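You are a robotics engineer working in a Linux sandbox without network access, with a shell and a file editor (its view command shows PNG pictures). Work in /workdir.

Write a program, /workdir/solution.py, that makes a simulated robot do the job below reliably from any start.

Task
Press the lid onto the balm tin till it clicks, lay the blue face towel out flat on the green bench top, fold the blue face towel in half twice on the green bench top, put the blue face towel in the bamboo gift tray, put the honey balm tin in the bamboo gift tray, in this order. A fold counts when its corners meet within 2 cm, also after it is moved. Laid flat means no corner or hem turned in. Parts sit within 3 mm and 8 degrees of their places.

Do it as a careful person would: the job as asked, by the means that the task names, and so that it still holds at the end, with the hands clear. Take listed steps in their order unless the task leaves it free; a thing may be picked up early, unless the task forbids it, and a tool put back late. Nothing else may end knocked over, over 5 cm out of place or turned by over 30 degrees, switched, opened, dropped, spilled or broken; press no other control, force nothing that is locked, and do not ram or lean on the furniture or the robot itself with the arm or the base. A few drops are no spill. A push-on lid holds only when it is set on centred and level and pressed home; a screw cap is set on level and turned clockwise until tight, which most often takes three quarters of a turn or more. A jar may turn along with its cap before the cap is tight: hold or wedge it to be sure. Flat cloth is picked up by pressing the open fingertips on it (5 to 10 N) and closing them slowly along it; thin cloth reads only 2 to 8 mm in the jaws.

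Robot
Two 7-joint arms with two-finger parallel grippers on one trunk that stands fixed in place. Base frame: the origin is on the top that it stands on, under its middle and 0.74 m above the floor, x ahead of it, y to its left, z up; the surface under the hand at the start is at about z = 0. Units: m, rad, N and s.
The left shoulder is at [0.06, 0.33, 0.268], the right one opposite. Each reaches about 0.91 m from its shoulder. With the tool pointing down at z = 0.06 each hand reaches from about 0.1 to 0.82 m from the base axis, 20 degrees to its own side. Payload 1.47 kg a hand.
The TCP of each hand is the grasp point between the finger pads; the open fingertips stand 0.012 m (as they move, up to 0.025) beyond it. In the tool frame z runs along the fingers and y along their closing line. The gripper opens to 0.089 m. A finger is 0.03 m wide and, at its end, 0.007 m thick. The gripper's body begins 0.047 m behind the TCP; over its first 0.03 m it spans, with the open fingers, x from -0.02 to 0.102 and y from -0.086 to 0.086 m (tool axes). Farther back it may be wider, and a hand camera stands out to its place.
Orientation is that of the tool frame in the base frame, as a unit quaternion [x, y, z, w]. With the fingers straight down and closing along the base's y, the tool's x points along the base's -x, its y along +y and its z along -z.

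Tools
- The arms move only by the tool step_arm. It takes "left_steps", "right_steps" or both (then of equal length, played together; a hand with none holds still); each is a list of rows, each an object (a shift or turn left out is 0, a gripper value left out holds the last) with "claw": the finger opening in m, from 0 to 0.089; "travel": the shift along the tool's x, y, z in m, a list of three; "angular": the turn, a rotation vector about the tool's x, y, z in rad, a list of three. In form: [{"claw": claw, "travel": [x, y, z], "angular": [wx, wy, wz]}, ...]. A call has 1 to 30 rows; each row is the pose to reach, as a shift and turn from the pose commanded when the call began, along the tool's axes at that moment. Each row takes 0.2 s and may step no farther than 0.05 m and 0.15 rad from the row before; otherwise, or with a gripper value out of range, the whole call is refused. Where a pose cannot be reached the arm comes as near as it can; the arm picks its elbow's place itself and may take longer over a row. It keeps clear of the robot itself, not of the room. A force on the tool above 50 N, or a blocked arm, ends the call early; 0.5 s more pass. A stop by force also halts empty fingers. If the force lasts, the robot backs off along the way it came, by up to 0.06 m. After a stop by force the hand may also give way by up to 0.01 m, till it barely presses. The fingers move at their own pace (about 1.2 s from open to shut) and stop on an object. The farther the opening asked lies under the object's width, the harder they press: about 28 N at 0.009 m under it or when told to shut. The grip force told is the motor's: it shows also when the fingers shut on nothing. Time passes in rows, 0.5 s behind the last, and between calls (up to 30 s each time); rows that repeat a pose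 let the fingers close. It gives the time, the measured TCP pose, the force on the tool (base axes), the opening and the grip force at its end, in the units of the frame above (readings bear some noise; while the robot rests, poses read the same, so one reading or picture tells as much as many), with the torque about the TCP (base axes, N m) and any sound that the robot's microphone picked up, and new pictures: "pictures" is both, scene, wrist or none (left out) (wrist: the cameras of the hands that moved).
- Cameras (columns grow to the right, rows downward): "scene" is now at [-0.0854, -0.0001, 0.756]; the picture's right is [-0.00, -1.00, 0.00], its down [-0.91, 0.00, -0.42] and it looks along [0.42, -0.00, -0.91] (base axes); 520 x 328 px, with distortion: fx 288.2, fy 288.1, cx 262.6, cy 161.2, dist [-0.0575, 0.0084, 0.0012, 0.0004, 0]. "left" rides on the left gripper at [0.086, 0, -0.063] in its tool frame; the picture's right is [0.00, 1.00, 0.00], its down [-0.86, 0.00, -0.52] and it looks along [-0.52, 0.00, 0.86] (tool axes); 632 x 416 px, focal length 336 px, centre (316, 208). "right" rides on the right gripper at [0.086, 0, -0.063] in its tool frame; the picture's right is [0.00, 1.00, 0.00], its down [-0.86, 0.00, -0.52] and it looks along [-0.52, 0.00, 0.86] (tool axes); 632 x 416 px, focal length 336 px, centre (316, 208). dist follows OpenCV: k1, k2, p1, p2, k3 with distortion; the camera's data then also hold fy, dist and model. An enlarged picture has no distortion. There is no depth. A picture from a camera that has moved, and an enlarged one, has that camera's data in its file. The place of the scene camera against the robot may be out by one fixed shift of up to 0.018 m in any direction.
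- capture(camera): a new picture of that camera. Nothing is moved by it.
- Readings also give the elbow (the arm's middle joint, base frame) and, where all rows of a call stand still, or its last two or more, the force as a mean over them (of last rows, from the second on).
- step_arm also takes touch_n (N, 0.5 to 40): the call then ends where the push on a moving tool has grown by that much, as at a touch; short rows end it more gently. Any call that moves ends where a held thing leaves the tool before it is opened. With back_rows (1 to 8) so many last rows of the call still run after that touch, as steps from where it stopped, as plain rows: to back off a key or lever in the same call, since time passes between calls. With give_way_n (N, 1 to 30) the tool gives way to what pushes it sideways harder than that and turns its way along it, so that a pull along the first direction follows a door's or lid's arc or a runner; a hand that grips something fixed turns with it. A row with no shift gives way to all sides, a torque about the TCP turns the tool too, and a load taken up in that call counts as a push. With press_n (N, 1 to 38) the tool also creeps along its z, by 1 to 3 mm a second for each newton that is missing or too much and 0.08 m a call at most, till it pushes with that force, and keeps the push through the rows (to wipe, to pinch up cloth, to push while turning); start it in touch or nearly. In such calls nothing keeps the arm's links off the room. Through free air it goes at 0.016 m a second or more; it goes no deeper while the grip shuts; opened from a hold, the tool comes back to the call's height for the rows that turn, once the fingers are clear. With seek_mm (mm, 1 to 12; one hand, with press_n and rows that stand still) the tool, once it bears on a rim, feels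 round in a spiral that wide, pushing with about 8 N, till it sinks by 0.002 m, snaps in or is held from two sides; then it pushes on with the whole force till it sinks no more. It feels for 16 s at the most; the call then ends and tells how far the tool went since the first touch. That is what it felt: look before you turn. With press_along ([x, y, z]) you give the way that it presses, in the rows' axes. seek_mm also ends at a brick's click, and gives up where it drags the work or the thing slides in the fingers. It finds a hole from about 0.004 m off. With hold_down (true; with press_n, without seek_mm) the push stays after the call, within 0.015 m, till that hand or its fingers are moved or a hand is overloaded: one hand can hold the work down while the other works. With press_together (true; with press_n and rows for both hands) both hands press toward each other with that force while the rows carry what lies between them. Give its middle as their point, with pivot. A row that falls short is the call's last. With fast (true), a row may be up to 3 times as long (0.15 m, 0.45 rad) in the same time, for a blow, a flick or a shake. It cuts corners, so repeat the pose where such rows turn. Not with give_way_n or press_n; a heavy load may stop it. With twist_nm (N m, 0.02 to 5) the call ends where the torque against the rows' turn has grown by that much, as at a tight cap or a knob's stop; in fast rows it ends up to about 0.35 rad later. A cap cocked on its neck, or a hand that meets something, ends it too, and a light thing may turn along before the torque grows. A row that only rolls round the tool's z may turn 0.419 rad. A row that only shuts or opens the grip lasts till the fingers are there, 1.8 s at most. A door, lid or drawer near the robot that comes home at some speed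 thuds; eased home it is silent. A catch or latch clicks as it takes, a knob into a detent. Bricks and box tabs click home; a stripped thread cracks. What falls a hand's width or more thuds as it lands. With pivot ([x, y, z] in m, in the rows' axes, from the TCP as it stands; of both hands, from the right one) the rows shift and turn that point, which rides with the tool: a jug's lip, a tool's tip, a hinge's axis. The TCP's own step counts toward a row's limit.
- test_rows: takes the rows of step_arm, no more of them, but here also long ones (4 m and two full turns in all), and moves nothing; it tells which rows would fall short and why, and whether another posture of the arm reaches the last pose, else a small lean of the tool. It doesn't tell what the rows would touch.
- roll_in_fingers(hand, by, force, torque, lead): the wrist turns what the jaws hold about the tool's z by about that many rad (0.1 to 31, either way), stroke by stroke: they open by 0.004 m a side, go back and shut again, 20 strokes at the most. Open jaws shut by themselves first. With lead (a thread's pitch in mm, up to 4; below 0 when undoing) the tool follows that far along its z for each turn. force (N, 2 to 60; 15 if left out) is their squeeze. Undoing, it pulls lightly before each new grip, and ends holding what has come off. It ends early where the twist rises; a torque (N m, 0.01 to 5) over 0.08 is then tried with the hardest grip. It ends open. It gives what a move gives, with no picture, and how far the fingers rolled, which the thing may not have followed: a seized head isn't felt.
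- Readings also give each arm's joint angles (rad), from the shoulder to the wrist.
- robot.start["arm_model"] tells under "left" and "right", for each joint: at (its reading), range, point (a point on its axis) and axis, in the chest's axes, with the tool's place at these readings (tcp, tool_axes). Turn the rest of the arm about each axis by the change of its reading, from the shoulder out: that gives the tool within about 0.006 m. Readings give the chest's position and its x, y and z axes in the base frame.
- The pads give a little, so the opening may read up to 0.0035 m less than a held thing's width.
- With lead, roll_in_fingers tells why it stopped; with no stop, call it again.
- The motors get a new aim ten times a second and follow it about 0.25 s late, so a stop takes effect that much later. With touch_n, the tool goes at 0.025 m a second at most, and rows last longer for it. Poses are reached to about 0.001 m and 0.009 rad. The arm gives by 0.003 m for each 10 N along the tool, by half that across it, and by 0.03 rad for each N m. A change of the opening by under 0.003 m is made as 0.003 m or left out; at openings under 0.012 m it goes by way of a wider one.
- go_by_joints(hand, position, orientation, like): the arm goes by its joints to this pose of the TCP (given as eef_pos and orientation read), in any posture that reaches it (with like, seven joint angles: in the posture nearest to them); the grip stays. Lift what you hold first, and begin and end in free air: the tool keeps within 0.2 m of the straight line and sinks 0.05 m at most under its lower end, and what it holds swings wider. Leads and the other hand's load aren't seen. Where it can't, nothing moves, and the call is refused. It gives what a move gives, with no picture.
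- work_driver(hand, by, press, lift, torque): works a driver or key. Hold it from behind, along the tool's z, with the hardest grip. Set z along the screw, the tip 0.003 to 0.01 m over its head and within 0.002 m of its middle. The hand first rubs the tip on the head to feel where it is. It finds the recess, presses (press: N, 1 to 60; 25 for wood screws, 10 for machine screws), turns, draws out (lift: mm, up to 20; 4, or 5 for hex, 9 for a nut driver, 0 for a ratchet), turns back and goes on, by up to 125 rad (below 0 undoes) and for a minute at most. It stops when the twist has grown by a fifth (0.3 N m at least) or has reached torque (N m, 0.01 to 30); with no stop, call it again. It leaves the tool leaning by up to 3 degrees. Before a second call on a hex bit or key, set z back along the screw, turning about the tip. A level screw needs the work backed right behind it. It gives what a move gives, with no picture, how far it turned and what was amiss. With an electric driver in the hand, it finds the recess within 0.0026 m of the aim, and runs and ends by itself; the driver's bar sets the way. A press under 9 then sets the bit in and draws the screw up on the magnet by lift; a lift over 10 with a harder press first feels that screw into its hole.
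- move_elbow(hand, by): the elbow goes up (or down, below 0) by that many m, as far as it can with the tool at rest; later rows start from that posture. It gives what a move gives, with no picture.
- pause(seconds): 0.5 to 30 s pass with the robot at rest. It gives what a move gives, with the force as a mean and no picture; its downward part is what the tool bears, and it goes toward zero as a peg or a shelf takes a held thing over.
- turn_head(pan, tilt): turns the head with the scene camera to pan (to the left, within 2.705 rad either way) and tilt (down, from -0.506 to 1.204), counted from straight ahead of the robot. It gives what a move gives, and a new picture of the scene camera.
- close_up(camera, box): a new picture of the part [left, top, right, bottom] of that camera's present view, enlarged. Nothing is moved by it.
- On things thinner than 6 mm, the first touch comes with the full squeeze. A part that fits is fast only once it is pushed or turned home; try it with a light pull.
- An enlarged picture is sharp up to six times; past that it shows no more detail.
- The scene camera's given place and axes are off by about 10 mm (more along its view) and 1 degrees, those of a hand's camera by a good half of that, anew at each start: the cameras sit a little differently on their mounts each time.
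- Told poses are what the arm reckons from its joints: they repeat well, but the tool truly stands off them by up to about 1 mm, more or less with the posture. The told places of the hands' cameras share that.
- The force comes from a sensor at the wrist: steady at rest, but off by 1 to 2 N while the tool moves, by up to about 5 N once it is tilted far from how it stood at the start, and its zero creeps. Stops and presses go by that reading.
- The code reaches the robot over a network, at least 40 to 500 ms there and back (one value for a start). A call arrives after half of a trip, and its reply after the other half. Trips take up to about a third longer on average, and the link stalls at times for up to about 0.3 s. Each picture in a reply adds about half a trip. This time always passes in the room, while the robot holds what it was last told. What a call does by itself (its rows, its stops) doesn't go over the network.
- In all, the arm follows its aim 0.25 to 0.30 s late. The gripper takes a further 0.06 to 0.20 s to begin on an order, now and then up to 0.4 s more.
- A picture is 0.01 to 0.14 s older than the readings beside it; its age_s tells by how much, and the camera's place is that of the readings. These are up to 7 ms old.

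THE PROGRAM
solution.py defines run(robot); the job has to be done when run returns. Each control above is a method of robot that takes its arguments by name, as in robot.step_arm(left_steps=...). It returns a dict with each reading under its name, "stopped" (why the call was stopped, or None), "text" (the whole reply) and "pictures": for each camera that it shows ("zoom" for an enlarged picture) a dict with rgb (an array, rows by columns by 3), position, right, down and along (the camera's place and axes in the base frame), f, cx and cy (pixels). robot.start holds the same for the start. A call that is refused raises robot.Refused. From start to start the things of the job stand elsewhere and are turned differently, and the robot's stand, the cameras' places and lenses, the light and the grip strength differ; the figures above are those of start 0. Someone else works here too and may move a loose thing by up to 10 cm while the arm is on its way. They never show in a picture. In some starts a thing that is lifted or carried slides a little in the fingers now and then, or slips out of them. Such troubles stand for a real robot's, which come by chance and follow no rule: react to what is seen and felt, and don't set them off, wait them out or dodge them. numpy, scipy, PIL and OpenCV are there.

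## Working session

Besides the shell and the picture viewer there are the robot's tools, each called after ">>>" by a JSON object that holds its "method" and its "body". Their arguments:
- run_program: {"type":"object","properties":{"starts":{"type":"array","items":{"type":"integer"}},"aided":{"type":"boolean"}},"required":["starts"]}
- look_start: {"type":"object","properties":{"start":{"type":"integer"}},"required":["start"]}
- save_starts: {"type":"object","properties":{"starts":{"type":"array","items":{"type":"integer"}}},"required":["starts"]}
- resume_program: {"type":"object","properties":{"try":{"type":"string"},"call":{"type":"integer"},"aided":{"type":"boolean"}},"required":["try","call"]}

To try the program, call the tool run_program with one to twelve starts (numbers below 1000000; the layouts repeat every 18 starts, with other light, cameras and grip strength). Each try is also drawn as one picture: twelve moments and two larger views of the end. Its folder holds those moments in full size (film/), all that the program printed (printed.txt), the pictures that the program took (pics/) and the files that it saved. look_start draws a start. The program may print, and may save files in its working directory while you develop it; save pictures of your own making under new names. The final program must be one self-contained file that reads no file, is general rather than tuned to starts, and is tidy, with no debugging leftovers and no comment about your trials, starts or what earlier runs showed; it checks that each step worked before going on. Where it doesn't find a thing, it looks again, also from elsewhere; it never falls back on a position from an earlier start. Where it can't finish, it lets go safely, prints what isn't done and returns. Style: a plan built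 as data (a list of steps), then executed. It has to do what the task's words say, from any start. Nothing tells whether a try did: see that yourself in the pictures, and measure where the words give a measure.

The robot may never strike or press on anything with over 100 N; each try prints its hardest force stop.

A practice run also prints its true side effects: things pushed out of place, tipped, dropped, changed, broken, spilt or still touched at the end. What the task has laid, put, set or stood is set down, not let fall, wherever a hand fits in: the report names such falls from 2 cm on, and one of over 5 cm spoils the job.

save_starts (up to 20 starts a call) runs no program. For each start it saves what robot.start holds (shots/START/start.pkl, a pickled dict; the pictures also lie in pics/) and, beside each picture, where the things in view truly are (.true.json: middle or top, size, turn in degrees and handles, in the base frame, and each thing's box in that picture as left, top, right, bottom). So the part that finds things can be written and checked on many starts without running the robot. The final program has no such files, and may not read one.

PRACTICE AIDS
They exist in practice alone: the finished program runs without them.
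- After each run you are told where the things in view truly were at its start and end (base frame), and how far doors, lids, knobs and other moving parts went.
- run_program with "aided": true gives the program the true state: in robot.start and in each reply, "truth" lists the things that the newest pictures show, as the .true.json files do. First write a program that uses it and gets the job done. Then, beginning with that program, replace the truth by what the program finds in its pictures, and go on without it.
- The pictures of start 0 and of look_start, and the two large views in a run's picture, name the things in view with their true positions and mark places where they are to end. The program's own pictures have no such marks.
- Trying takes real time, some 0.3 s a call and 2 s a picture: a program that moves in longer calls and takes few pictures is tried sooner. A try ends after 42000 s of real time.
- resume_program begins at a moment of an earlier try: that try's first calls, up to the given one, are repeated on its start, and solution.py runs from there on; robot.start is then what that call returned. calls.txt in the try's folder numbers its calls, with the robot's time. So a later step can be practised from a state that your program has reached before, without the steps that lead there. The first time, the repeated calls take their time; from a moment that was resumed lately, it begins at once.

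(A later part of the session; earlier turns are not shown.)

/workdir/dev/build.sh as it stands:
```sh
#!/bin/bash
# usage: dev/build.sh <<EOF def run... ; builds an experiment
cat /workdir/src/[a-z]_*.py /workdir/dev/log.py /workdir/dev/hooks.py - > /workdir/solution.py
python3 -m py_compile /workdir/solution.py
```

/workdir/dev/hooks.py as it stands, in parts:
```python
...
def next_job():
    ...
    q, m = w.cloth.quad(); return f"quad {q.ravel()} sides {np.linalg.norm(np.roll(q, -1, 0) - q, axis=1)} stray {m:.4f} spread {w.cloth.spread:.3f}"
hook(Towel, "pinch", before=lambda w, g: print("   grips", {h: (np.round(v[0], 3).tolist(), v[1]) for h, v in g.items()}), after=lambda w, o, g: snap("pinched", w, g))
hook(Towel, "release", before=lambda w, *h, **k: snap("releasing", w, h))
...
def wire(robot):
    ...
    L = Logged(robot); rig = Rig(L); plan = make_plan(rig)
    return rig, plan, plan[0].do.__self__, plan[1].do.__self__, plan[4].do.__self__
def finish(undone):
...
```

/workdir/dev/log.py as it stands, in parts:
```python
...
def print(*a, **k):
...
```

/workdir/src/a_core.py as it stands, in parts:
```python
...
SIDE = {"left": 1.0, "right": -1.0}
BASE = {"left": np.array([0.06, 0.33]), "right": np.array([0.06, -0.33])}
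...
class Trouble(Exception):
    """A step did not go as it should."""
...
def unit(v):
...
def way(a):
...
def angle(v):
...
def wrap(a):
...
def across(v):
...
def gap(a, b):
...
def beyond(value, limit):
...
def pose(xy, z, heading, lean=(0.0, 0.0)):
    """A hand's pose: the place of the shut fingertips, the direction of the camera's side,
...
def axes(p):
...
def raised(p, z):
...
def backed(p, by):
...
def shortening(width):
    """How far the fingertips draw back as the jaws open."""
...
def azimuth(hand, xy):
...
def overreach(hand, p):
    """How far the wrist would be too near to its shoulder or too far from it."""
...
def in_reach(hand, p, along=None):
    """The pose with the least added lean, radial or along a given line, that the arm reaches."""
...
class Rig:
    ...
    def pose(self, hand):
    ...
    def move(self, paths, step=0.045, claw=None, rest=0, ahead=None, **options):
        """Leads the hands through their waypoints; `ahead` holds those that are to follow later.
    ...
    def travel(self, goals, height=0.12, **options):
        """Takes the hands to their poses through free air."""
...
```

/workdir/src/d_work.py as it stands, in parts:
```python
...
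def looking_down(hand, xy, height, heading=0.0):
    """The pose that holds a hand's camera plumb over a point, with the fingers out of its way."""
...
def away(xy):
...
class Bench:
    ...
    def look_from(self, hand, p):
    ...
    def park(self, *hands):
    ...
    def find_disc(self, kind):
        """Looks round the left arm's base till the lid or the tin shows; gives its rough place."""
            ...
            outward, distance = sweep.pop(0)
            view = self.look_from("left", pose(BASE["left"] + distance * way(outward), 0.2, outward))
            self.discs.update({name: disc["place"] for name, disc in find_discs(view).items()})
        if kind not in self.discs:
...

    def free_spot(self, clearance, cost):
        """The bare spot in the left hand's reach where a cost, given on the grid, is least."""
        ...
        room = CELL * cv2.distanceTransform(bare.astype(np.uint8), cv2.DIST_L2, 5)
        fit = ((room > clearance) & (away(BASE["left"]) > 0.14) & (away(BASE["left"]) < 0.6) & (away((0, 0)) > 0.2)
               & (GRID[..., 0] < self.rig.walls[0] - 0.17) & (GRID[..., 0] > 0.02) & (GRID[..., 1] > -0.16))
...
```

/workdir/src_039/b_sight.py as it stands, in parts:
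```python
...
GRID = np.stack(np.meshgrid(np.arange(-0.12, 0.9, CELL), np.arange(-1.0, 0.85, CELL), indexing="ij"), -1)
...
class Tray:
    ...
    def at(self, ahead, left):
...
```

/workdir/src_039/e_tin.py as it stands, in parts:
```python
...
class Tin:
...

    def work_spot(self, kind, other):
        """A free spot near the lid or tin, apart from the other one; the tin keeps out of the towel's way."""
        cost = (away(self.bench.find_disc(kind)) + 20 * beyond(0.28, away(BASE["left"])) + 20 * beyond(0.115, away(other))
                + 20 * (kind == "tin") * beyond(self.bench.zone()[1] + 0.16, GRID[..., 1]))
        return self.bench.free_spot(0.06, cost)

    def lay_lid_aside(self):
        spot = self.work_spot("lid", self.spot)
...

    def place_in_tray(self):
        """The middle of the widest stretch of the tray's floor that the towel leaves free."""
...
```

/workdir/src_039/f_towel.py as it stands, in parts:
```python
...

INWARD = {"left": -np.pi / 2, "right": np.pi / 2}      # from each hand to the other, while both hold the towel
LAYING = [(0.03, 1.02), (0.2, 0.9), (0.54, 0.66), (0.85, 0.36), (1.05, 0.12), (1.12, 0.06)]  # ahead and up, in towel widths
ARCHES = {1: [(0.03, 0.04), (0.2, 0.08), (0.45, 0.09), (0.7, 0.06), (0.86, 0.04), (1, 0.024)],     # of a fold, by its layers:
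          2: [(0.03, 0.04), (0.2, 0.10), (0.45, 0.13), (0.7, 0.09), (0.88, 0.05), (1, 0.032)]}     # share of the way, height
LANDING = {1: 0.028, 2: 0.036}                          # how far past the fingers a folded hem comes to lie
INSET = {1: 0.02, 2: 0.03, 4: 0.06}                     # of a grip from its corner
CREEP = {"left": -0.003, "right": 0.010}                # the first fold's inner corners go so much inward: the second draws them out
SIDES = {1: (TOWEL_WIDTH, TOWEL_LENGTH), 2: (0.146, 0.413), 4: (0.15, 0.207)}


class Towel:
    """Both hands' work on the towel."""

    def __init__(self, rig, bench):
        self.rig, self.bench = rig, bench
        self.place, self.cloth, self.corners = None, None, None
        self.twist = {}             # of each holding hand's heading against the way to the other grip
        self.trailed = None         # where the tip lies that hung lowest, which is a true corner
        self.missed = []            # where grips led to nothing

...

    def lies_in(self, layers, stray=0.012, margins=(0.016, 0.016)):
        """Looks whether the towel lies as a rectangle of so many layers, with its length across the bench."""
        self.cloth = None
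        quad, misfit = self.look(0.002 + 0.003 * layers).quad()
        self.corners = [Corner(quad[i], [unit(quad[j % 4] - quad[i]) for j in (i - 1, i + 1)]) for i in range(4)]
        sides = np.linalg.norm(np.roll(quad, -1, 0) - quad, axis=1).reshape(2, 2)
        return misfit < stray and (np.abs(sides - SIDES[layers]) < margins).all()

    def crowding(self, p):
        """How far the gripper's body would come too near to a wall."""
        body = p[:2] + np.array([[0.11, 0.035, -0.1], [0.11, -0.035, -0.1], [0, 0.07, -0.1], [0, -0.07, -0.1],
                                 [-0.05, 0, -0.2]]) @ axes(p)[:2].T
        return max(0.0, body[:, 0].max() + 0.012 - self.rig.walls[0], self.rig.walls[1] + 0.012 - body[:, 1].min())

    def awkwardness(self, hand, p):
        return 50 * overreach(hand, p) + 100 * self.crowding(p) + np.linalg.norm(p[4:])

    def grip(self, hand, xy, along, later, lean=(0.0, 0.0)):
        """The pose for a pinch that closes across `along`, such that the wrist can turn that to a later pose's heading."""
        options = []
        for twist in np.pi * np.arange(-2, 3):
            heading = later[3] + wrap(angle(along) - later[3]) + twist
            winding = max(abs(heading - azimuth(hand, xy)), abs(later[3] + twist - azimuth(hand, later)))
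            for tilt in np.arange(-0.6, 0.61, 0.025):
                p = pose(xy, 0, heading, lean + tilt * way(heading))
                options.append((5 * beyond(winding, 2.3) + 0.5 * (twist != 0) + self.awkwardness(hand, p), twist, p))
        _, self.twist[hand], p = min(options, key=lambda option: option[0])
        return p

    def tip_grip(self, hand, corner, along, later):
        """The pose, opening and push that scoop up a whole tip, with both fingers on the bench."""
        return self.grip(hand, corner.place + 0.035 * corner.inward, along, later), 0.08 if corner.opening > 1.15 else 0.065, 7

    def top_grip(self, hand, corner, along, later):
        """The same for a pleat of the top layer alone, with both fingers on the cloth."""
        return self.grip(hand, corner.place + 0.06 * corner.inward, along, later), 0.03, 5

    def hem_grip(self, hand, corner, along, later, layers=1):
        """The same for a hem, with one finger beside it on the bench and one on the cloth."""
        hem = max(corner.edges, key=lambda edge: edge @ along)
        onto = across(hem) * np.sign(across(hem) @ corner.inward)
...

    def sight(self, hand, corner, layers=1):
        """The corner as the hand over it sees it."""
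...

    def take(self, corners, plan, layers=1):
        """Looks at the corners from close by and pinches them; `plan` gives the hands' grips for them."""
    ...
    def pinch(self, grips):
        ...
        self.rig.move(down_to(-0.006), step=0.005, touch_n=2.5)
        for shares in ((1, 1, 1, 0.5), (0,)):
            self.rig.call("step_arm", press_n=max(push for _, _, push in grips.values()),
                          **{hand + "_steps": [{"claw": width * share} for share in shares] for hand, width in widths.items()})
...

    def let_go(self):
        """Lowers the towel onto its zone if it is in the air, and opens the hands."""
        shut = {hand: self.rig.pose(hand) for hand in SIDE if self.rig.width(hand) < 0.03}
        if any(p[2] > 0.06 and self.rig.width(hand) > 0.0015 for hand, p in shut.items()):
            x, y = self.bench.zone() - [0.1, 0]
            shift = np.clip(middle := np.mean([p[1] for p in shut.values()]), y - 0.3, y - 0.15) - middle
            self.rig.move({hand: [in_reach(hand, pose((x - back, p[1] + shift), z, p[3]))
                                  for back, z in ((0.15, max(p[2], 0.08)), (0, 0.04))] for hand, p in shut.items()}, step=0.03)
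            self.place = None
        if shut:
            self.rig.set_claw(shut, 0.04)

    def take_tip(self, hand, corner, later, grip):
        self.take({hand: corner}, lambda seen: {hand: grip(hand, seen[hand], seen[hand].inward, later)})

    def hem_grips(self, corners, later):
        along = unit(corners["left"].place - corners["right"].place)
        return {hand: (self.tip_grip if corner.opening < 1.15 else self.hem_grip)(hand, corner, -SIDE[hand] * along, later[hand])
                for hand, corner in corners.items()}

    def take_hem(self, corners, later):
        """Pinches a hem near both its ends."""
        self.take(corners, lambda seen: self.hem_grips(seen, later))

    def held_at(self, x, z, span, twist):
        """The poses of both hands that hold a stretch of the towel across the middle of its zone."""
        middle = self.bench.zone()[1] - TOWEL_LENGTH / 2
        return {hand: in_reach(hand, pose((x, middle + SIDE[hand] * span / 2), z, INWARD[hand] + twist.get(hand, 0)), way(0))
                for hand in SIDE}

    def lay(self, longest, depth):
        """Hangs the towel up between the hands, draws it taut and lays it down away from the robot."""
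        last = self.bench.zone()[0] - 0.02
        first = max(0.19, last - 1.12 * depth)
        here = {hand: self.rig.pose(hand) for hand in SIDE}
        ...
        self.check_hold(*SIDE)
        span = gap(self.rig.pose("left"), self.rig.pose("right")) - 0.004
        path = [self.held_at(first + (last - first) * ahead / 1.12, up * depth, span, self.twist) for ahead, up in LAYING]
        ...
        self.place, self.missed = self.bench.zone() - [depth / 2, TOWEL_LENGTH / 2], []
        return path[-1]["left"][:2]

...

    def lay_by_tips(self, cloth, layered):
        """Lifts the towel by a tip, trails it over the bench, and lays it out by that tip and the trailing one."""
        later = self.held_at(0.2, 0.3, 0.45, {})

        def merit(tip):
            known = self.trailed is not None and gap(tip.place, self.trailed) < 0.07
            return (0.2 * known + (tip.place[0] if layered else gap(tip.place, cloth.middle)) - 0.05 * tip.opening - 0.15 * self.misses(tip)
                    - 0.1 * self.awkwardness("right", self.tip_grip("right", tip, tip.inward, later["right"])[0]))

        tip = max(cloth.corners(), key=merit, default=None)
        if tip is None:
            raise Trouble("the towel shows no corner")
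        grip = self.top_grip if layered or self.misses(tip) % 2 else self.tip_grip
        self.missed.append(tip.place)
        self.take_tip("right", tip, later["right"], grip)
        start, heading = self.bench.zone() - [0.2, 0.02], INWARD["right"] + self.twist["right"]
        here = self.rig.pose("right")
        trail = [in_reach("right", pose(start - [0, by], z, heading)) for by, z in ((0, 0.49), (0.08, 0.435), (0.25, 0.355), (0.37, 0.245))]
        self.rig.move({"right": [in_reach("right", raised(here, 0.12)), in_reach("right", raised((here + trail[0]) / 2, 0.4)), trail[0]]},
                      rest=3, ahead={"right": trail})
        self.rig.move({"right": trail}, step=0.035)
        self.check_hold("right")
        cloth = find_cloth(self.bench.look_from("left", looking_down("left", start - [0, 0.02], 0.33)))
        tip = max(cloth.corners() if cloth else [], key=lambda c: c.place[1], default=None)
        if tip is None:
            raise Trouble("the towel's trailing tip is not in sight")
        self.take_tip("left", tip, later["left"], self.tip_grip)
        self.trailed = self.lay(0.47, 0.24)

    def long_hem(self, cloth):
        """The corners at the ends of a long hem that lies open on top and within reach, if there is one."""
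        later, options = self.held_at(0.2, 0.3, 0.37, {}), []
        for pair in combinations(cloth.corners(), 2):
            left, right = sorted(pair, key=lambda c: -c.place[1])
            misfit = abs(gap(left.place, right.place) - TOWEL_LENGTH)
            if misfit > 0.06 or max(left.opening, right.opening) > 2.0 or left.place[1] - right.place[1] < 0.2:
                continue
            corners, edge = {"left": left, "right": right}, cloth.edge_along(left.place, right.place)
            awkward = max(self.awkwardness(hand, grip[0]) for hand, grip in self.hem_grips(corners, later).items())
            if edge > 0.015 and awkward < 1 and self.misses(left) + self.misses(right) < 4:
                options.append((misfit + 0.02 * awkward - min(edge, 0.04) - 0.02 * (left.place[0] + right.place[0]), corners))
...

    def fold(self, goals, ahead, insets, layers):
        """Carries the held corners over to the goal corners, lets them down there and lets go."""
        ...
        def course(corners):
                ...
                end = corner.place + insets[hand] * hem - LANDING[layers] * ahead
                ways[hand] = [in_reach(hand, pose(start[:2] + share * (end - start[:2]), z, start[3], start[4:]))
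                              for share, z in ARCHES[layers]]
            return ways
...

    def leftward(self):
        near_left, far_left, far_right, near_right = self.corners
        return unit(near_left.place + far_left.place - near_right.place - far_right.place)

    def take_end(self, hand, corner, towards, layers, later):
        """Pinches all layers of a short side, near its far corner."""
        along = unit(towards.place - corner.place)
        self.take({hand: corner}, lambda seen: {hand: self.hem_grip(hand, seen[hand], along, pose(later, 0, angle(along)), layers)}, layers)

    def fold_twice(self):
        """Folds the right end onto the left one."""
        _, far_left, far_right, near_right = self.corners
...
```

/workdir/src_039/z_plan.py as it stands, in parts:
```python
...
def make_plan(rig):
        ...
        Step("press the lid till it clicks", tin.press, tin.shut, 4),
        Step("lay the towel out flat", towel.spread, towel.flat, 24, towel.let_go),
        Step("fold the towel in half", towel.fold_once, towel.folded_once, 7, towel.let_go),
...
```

View /workdir/runs/039_start50/film.png

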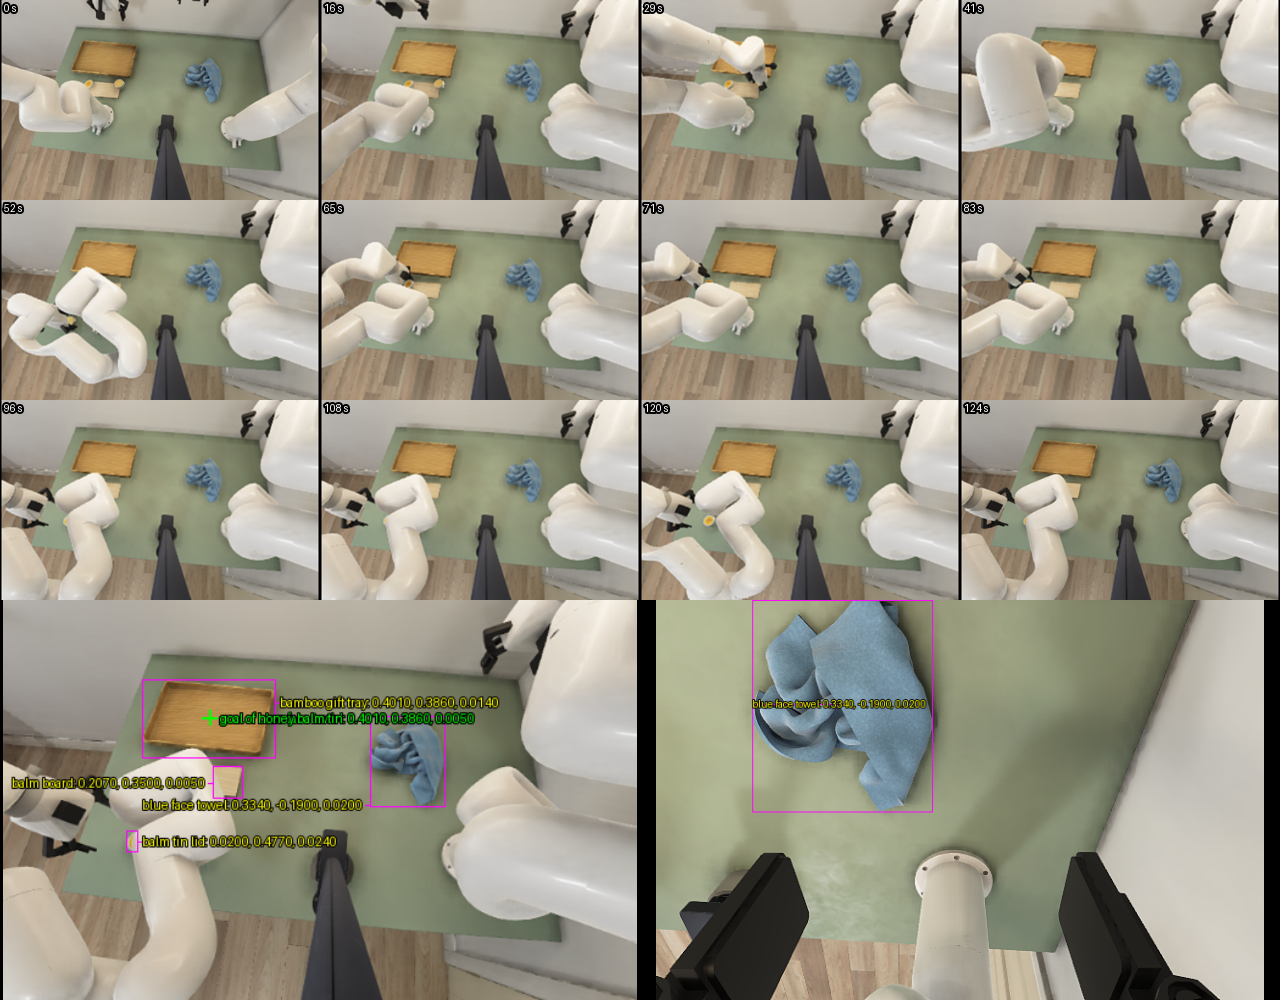

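```bash
cd /workdir && cat > dev/ed.py <<'E'
def sub(f,a,b):
    s=open(f).read(); assert s.count(a)==1,(f,a,s.count(a)); open(f,'w').write(s.replace(a,b))
def between(f,a,b,new):
    s=open(f).read(); i=s.index(a); j=s.index(b,i) if b else len(s); open(f,'w').write(s[:i]+new+s[j:])
A,B,C,D,T,F,Z=['/workdir/src/'+n+'.py' for n in 'a_core b_sight c_cloth d_work e_tin f_towel z_plan'.split()]
E
python3 - <<'E'
exec(open('/workdir/dev/ed.py').read())
sub(D,'''            view = self.look_from("left", pose(BASE["left"] + distance * way(outward), 0.2, outward))
''','''            xy = np.minimum(BASE["left"] + distance * way(outward), [self.rig.walls[0] - 0.14, np.inf])
            view = self.look_from("left", pose(xy, 0.2, outward))
''')
sub(D,'def free_spot(self, clearance, cost):','def free_spot(self, clearance, nearest, cost):')
sub(D,'(away(BASE["left"]) > 0.14)','(away(BASE["left"]) > nearest)')
between(T,'    def work_spot','    def lay_lid_aside','''    def work_spot(self, kind, other):
        """A free spot near the lid or tin and apart from the other one; for the tin, out of the towel's way if there is one."""
        cost = (away(self.bench.find_disc(kind)) + 20 * beyond(0.28, away(BASE["left"])) + 20 * beyond(0.115, away(other))
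                + 0.5 * (kind == "tin") * (GRID[..., 1] < self.bench.zone()[1] + 0.16))
        return self.bench.free_spot(0.06, 0.24, cost)

''')
sub(T,'''    def place_in_tray(self):''','''    def set_aside(self):
        if not self.aside():
            cost = 10 * beyond(0.22, away(BASE["left"])) + 50 * beyond(self.bench.zone()[1] + 0.17, GRID[..., 1]) + away(self.spot)
            spot = self.bench.free_spot(0.045, 0.14, cost)
            self.move_to("lid", GRIP_DEPTH["tin"], spot, azimuth("left", spot))
            self.sight("lid")

    def aside(self):
        return self.bench.find_disc("lid")[1] > self.bench.zone()[1] + 0.13

    def place_in_tray(self):''')
sub(Z,'''        Step("lay the towel out flat"''','''        Step("set the tin out of the towel's way", tin.set_aside, tin.aside, 4),
        Step("lay the towel out flat"''')
sub('/workdir/dev/hooks.py','plan[4].do.__self__','plan[5].do.__self__')

between(F,'ARCHES = ','class Towel','''ARCHES = {1: [(0.03, 0.04), (0.2, 0.08), (0.45, 0.09), (0.7, 0.06), (0.86, 0.04), (1, 0.024)],     # of a fold, by its layers:
          2: [(0.03, 0.04), (0.2, 0.10), (0.45, 0.13), (0.7, 0.09), (0.88, 0.05), (1, 0.032)]}     # share of the way, height
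ROLL = {1: 0.15, 2: 0.45}                               # how far the hands lean ahead as a fold ends
LANDING = {1: 0.028, 2: 0.036}                          # how far past the fingers a folded hem comes to lie
INSET = {1: 0.02, 2: 0.06, 4: 0.06}                     # of a grip from its corner
BITE = {1: (0.038, 0.087), 2: (0.043, 0.153), 4: (0.065, 0.27)}     # opening and lean of a pinch at a hem
CREEP = {"left": -0.006, "right": 0.005}                # the first fold's inner corners go so much inward: the second draws them out
SIDES = {1: (TOWEL_WIDTH, TOWEL_LENGTH), 2: (0.146, 0.413), 4: (0.15, 0.207)}

Grip = namedtuple("Grip", "pose width push")


''')
sub(F,'''        self.trailed = None         # where the tip lies that hung lowest, which is a true corner
''','''        self.hung_by = None         # where the point lies that the towel last hung by: the tip farthest from it is a true corner
''')
between(F,'    def lies_in','    def sight(','''    def lies_in(self, layers, stray=0.012, margins=(0.016, 0.016)):
        """Looks whether the towel lies in its zone as a rectangle of so many layers, with its length across the bench."""
        self.cloth = None
        quad, misfit = self.look(0.002 + 0.003 * layers).quad()
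        self.corners = [Corner(quad[i], [unit(quad[j % 4] - quad[i]) for j in (i - 1, i + 1)]) for i in range(4)]
        sides, zone = np.linalg.norm(np.roll(quad, -1, 0) - quad, axis=1).reshape(2, 2), self.bench.zone()
        return (misfit < stray and (np.abs(sides - SIDES[layers]) < margins).all() and gap(quad[1], zone) < 0.07
                and quad[:, 0].max() < zone[0] + 0.03 and abs(self.leftward()[0]) < 0.17)

    def leftward(self):
        near_left, far_left, far_right, near_right = self.corners
        return unit(near_left.place + far_left.place - near_right.place - far_right.place)

    def hindrance(self, hand, grip):
        """How far a grip is out of the arm's reach or too near to a wall."""
        return overreach(hand, grip.pose) + 2 * max(self.rig.crowding(p, grip.width) for p in (grip.pose, backed(grip.pose, HOVER)))

    def grip(self, hand, xy, along, later, width, push, lean=(0.0, 0.0)):
        """A pinch that closes across `along`, such that the wrist can turn that to a later pose's heading."""
        options = []
        for twist in np.pi * np.arange(-2, 3):
            heading = later[3] + wrap(angle(along) - later[3]) + twist
            winding = max(abs(heading - azimuth(hand, xy)), abs(later[3] + twist - azimuth(hand, later)))
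            for tilt in np.arange(-0.6, 0.61, 0.025) if winding < 3 else []:
                grip = Grip(pose(xy, 0, heading, lean + tilt * way(heading)), width, push)
                options.append((5 * beyond(winding, 2.3) + 0.5 * (twist != 0) + 50 * self.hindrance(hand, grip) + abs(tilt), twist, grip))
        _, self.twist[hand], grip = min(options, key=lambda option: option[0])
        return grip

    def tip_grip(self, hand, corner, along, later):
        """The pinch that scoops up a whole tip, with both fingers on the bench."""
        return self.grip(hand, corner.place + 0.035 * corner.inward, along, later, 0.08 if corner.opening > 1.15 else 0.065, 7)

    def top_grip(self, hand, corner, along, later):
        """The pinch for a pleat of the top layer alone, with both fingers on the cloth."""
        return self.grip(hand, corner.place + 0.06 * corner.inward, along, later, 0.03, 5)

    def hem_grip(self, hand, corner, along, later, layers=1):
        """The pinch for a hem, with one finger beside it on the bench and one on the cloth."""
        hem = max(corner.edges, key=lambda edge: edge @ along)
        onto = across(hem) * np.sign(across(hem) @ corner.inward)
        width, lean = BITE[layers]
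        return self.grip(hand, corner.place + INSET[layers] * hem + (width / 2 - 0.007) * onto, along, later, width, 7, lean * onto)

''')
sub(F,'''INWARD = {"left"''','''HOVER = 0.085
INWARD = {"left"''')
between(F,'    def take(self','        for shares in','''    def take(self, corners, plan, later, layers=1):
        """Looks at the corners from close by and pinches them; `plan` gives the hands' grips for them."""
        grips = plan(corners)
        self.rig.travel({hand: backed(grip.pose, HOVER) for hand, grip in grips.items()}, rest=1,
                        claw={hand: grip.width for hand, grip in grips.items()}, ahead=self.outlook(grips, later))
        self.pinch(plan({hand: self.sight(hand, corner, layers) for hand, corner in corners.items()}), later)

    def outlook(self, grips, later):
        return {hand: [backed(p, -0.015), in_reach(hand, raised(p, 0.1)), later[hand] + [0, 0, 0, self.twist[hand], 0, 0]]
                for hand, (p, _, _) in grips.items()}

    def pinch(self, grips, later):
        """Sets the open fingertips down and closes them slowly while they press."""
        widths = {hand: grip.width for hand, grip in grips.items()}

        def down_to(*heights):
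            return {hand: [backed(p, z - shortening(width)) for z in heights] for hand, (p, width, _) in grips.items()}

        self.rig.move(down_to(0.06, 0.03), step=0.02, claw=widths, rest=1, ahead=self.outlook(grips, later))
        self.rig.move(down_to(-0.006), step=0.005, touch_n=2.5)
''')
sub(F,"press_n=max(push for _, _, push in grips.values()),","press_n=max(grip.push for grip in grips.values()),")
between(F,'    def let_go','    def held_at','''    def let_go(self):
        """Lays the towel down on the bench, drawn out away from the robot, if it is in the air."""
        held = {hand: self.rig.pose(hand) for hand in SIDE if 0.0015 < self.rig.width(hand) < 0.03 and self.rig.pose(hand)[2] > 0.06}
        if not held:
            return
        if len(held) == 1:
            self.bench.park(*SIDE.keys() - held)
        (x, y), middle = self.bench.zone(), np.mean(list(held.values()), axis=0)
        y, z = (min(y - 0.1, -0.12), 0.4) if len(held) == 1 else (y - TOWEL_LENGTH / 2, max(middle[2], 0.1))
        self.rig.move({hand: [in_reach(hand, raised(p, max(p[2], 0.75 * z)))]
                       + [in_reach(hand, pose((ahead, y + p[1] - middle[1]), up, p[3])) for ahead, up in ((max(0.2, x - 0.36), z), (x - 0.06, 0.05))]
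                       for hand, p in held.items()}, step=0.03)
        self.release(*held, width=0.05)
        self.place, self.hung_by, self.missed = np.array([x - 0.2, y]), np.array([x - 0.06, y]), []

    def take_tip(self, hand, corner, later, grip):
        self.take({hand: corner}, lambda seen: {hand: grip(hand, seen[hand], seen[hand].inward, later[hand])}, later)

    def hem_grips(self, corners, later):
        along = unit(corners["left"].place - corners["right"].place)
        return {hand: (self.tip_grip if corner.opening < 1.15 else self.hem_grip)(hand, corner, -SIDE[hand] * along, later[hand])
                for hand, corner in corners.items()}

    def take_hem(self, corners, later):
        """Pinches a hem near both its ends."""
        self.take(corners, lambda seen: self.hem_grips(seen, later), later)

''')
sub(F,'''    def lay(self, longest, depth):''','''    def lay(self, longest, depth, last):''')
sub(F,'''        last = self.bench.zone()[0] - 0.02
        first = max''','''        first = max''')
sub(F,'''        span = gap(self.rig.pose("left"), self.rig.pose("right")) - 0.004''','''        span = gap(self.rig.pose("left"), self.rig.pose("right")) - 0.004''')
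sub(F,'''        return path[-1]["left"][:2]''','''        return path[-1]["right"][:2]''')
between(F,'    def lay_by_tips','    def fold(self','''    def lay_by_tips(self, cloth, layered):
        """Lifts the towel by a tip and trails it over the bench. If that draws it out to its full length,
        lays it out by that tip and the trailing one."""
        later, origin = self.held_at(0.2, 0.3, 0.45, {}), cloth.middle if self.hung_by is None else self.hung_by

        def merit(tip):
            return ((tip.place[0] if layered else gap(tip.place, origin)) - 0.02 * tip.opening - 0.15 * self.misses(tip)
                    - 10 * self.hindrance("right", self.tip_grip("right", tip, tip.inward, later["right"])))

        tip = max(cloth.corners(), key=merit, default=None)
        if tip is None:
            raise Trouble("the towel shows no corner")
        grip = self.top_grip if layered or self.misses(tip) % 2 else self.tip_grip
        self.missed.append(tip.place)
        start = self.bench.zone() - [0.2, 0.02]
        self.take_tip("right", tip, {"right": pose(start, 0.49, INWARD["right"])}, grip)
        here, heading = self.rig.pose("right"), INWARD["right"] + self.twist["right"]
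        trail = [in_reach("right", pose(start - [0, by], z, heading)) for by, z in ((0, 0.49), (0.08, 0.435), (0.25, 0.355), (0.37, 0.245))]
        self.rig.move({"right": [in_reach("right", raised(here, 0.12)), in_reach("right", raised((here + trail[0]) / 2, 0.4)), trail[0]]},
                      rest=3, ahead={"right": trail})
        self.rig.move({"right": trail}, step=0.035)
        self.check_hold("right")
        cloth = find_cloth(self.bench.look_from("left", looking_down("left", start - [0, 0.02], 0.33)))
        tip = max(cloth.corners() if cloth else [], key=lambda c: c.place[1], default=None)
        if tip is None or tip.place[1] - trail[-1][1] < 0.25:
            return self.let_go()
        self.take_tip("left", tip, later, self.tip_grip)
        self.hung_by = self.lay(0.47, 0.24, self.bench.zone()[0] - 0.045)

    def long_hem(self, cloth):
        """The corners at the ends of a long hem that lies open on top and within reach, if there is one."""
        later, options = self.held_at(0.2, 0.3, 0.37, {}), []
        for pair in combinations(cloth.corners(), 2):
            left, right = sorted(pair, key=lambda c: -c.place[1])
            misfit = abs(gap(left.place, right.place) - TOWEL_LENGTH)
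            if misfit > 0.06 or max(left.opening, right.opening) > 2.0 or left.place[1] - right.place[1] < 0.2:
                continue
            corners, edge = {"left": left, "right": right}, cloth.edge_along(left.place, right.place)
            grips = self.hem_grips(corners, later)
            hindrance = max(self.hindrance(hand, grip) for hand, grip in grips.items())
            if edge > 0.015 and hindrance < 0.012 and self.misses(left) + self.misses(right) < 4:
                lean = max(np.linalg.norm(grip.pose[4:]) for grip in grips.values())
                options.append((misfit + hindrance + 0.02 * lean - min(edge, 0.04), corners))
        return min(options, key=lambda option: option[0])[1] if options else None

    def fetch(self, cloth):
        """Lifts the towel off the tray by a pleat and lays it on the bench."""
        tray = self.bench.tray
        inside = [tray.at(ahead, left) for ahead in (-0.04, 0, 0.04) for left in np.arange(-0.24, 0.12, 0.02) if abs(left + 0.165) > 0.04]
        xy = max(inside, key=lambda p: cloth.depth(p) - 0.03 * sum(gap(p, place) < 0.02 for place in self.missed))
        self.missed.append(xy)
        later = {"left": pose(xy, 0.3, -0.6)}
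        grips = {"left": self.grip("left", xy, tray.axes[0], later["left"], 0.04, 6)}
        self.bench.park("right")
        self.rig.travel({"left": backed(grips["left"].pose, HOVER)}, claw=0.04)
        self.pinch(grips, later)
        self.rig.move({"left": raised(self.rig.pose("left"), 0.1)})
        self.let_go()

    def spread(self):
        """One round towards a flat towel: by a long hem if one shows, else by two tips."""
        cloth = self.cloth or self.look(0.005)
        if sum(self.bench.tray.holds(point, 0) for point in cloth.points) > 60:
            return self.fetch(cloth)
        quad, stray = cloth.quad()
        layered = stray < 0.025 and cloth.spread < 0.75 and all(abs(unit(quad[i] - quad[i - 1]) @ unit(quad[i - 1] - quad[i - 2])) < 0.3 for i in range(4))
        corners = None if layered else self.long_hem(cloth)
        if corners is None:
            return self.lay_by_tips(cloth, layered)
        self.missed += [corner.place for corner in corners.values()]
        self.take_hem(corners, self.held_at(0.2, 0.3, 0.37, {}))
        self.lay(TOWEL_LENGTH - 0.02, TOWEL_WIDTH, self.bench.zone()[0] - 0.02)
        self.hung_by = None

    def flat(self):
        return self.lies_in(1)

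''')
sub(F,'''                ways[hand] = [in_reach(hand, pose(start[:2] + share * (end - start[:2]), z, start[3], start[4:]))
                              for share, z in ARCHES[layers]]''','''                roll = -ROLL[layers] * ahead - start[4:]
                ways[hand] = [in_reach(hand, pose(start[:2] + share * (end - start[:2]), z, start[3], start[4:] + min(1, share / 0.7) * roll),
                                       across(ahead) if layers == 1 else ahead) for share, z in ARCHES[layers]]''')
between(F,'    def leftward(self):\n        near_left, far_left, far_right, near_right = self.corners\n        return unit(near_left.place + far_left.place - near_right.place - far_right.place)\n\n    def take_end','    def fold_twice','''    def take_end(self, hand, corner, towards, layers, later):
        """Pinches all layers of a short side."""
        along = unit(towards.place - corner.place)
        self.take({hand: corner}, lambda seen: {hand: self.hem_grip(hand, seen[hand], along, pose(later, 0, angle(along)), layers)},
                  {hand: in_reach(hand, pose(later, 0.06, angle(along)))}, layers)

''')
sub('/workdir/dev/hooks.py','before=lambda w, g: print(','before=lambda w, g, *a: print(')
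sub('/workdir/dev/hooks.py','after=lambda w, o, g: snap','after=lambda w, o, g, *a: snap')
E
sed -n '/def fold(self/,/def pack(self/p' src/f_towel.py; grep -n "trailed\|awkward\|self.crowding" src/f_towel.py
```

```text
    def fold(self, goals, ahead, insets, layers):
        """Carries the held corners over to the goal corners, lets them down there and lets go."""
        starts = {hand: self.rig.pose(hand) for hand in goals}

        def course(corners):
            ways = {}
            for hand, corner in corners.items():
                start, hem = starts[hand], min(corner.edges, key=lambda edge: abs(edge @ ahead))
                end = corner.place + insets[hand] * hem - LANDING[layers] * ahead
                roll = -ROLL[layers] * ahead - start[4:]
                ways[hand] = [in_reach(hand, pose(start[:2] + share * (end - start[:2]), z, start[3], start[4:] + min(1, share / 0.7) * roll),
                                       across(ahead) if layers == 1 else ahead) for share, z in ARCHES[layers]]
            return ways

        dragged = {hand: Corner(corner.place - 0.015 * ahead, corner.edges) for hand, corner in goals.items()}
        self.rig.move({hand: poses[:-1] for hand, poses in course(dragged).items()}, step=0.025, rest=2)
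        seen = {hand: self.sight(hand, corner, layers) for hand, corner in dragged.items()}
        self.rig.move({hand: poses[-1] for hand, poses in course(seen).items()}, step=0.01)
        self.check_hold(*goals)
        self.release(*goals, width=0.015 + 0.005 * layers)
        self.place = np.mean([corner.place for corner in goals.values()], axis=0) - 0.08 * ahead

    def fold_once(self):
        """Folds the near hem onto the far one."""
        near_left, far_left, far_right, near_right = self.corners
        goals = {"left": far_left, "right": far_right}
        self.take_hem({"left": near_left, "right": near_right}, {hand: pose(goal.place, 0, INWARD[hand]) for hand, goal in goals.items()})
        self.fold(goals, unit(far_left.place + far_right.place - near_left.place - near_right.place),
                  {hand: INSET[1] + CREEP[hand] for hand in SIDE}, 1)

    def folded_once(self):
        return self.lies_in(2, 0.012, (0.009, 0.016))

    def take_end(self, hand, corner, towards, layers, later):
        """Pinches all layers of a short side."""
        along = unit(towards.place - corner.place)
        self.take({hand: corner}, lambda seen: {hand: self.hem_grip(hand, seen[hand], along, pose(later, 0, angle(along)), layers)},
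                  {hand: in_reach(hand, pose(later, 0.06, angle(along)))}, layers)

    def fold_twice(self):
        """Folds the right end onto the left one."""
        _, far_left, far_right, near_right = self.corners
        self.take_end("right", far_right, near_right, 2, far_left.place)
        self.fold({"right": far_left}, self.leftward(), {"right": INSET[2]}, 2)

    def folded_twice(self):
        return self.lies_in(4, 0.014, (0.014, 0.016))

    def pack(self):
```

```bash
cd /workdir && python3 - <<'E'
exec(open('/workdir/dev/ed.py').read())
sub(F,"roll = -ROLL[layers] * ahead - start[4:]","roll = -(ROLL[layers] + start[4:] @ ahead) * ahead")
E
cat > dev/towel_run.py <<'E'
def run(robot):
    r, plan, b, t, w = wire(robot)
    for k, v in next_job().items():
        globals()[k].update(v)
    plan = [s._replace(tries=min(s.tries, 6 if "flat" in s.name else 1)) for s in plan if "towel" in s.name and "tin" not in s.name or "edges" in s.name]
    finish(execute(plan, r))
E
dev/build.sh < dev/towel_run.py
python3 - <<'E'
J1="{}"
J2="dict(ROLL={1:-0.09,2:-0.15},BITE={4:(0.053,0.35)})"
J3="dict(INSET={2:0.045},BITE={4:(0.075,0.25)})"
J4="dict(ROLL={2:0.7},INSET={2:0.07})"
open('/workdir/dev/queue.txt','w').write("\n".join([J1,J2,J3,J4,J1,J2,J3,J1,J4,J2,J3,J1])+"\n")
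E
```

```text
(no output)
```

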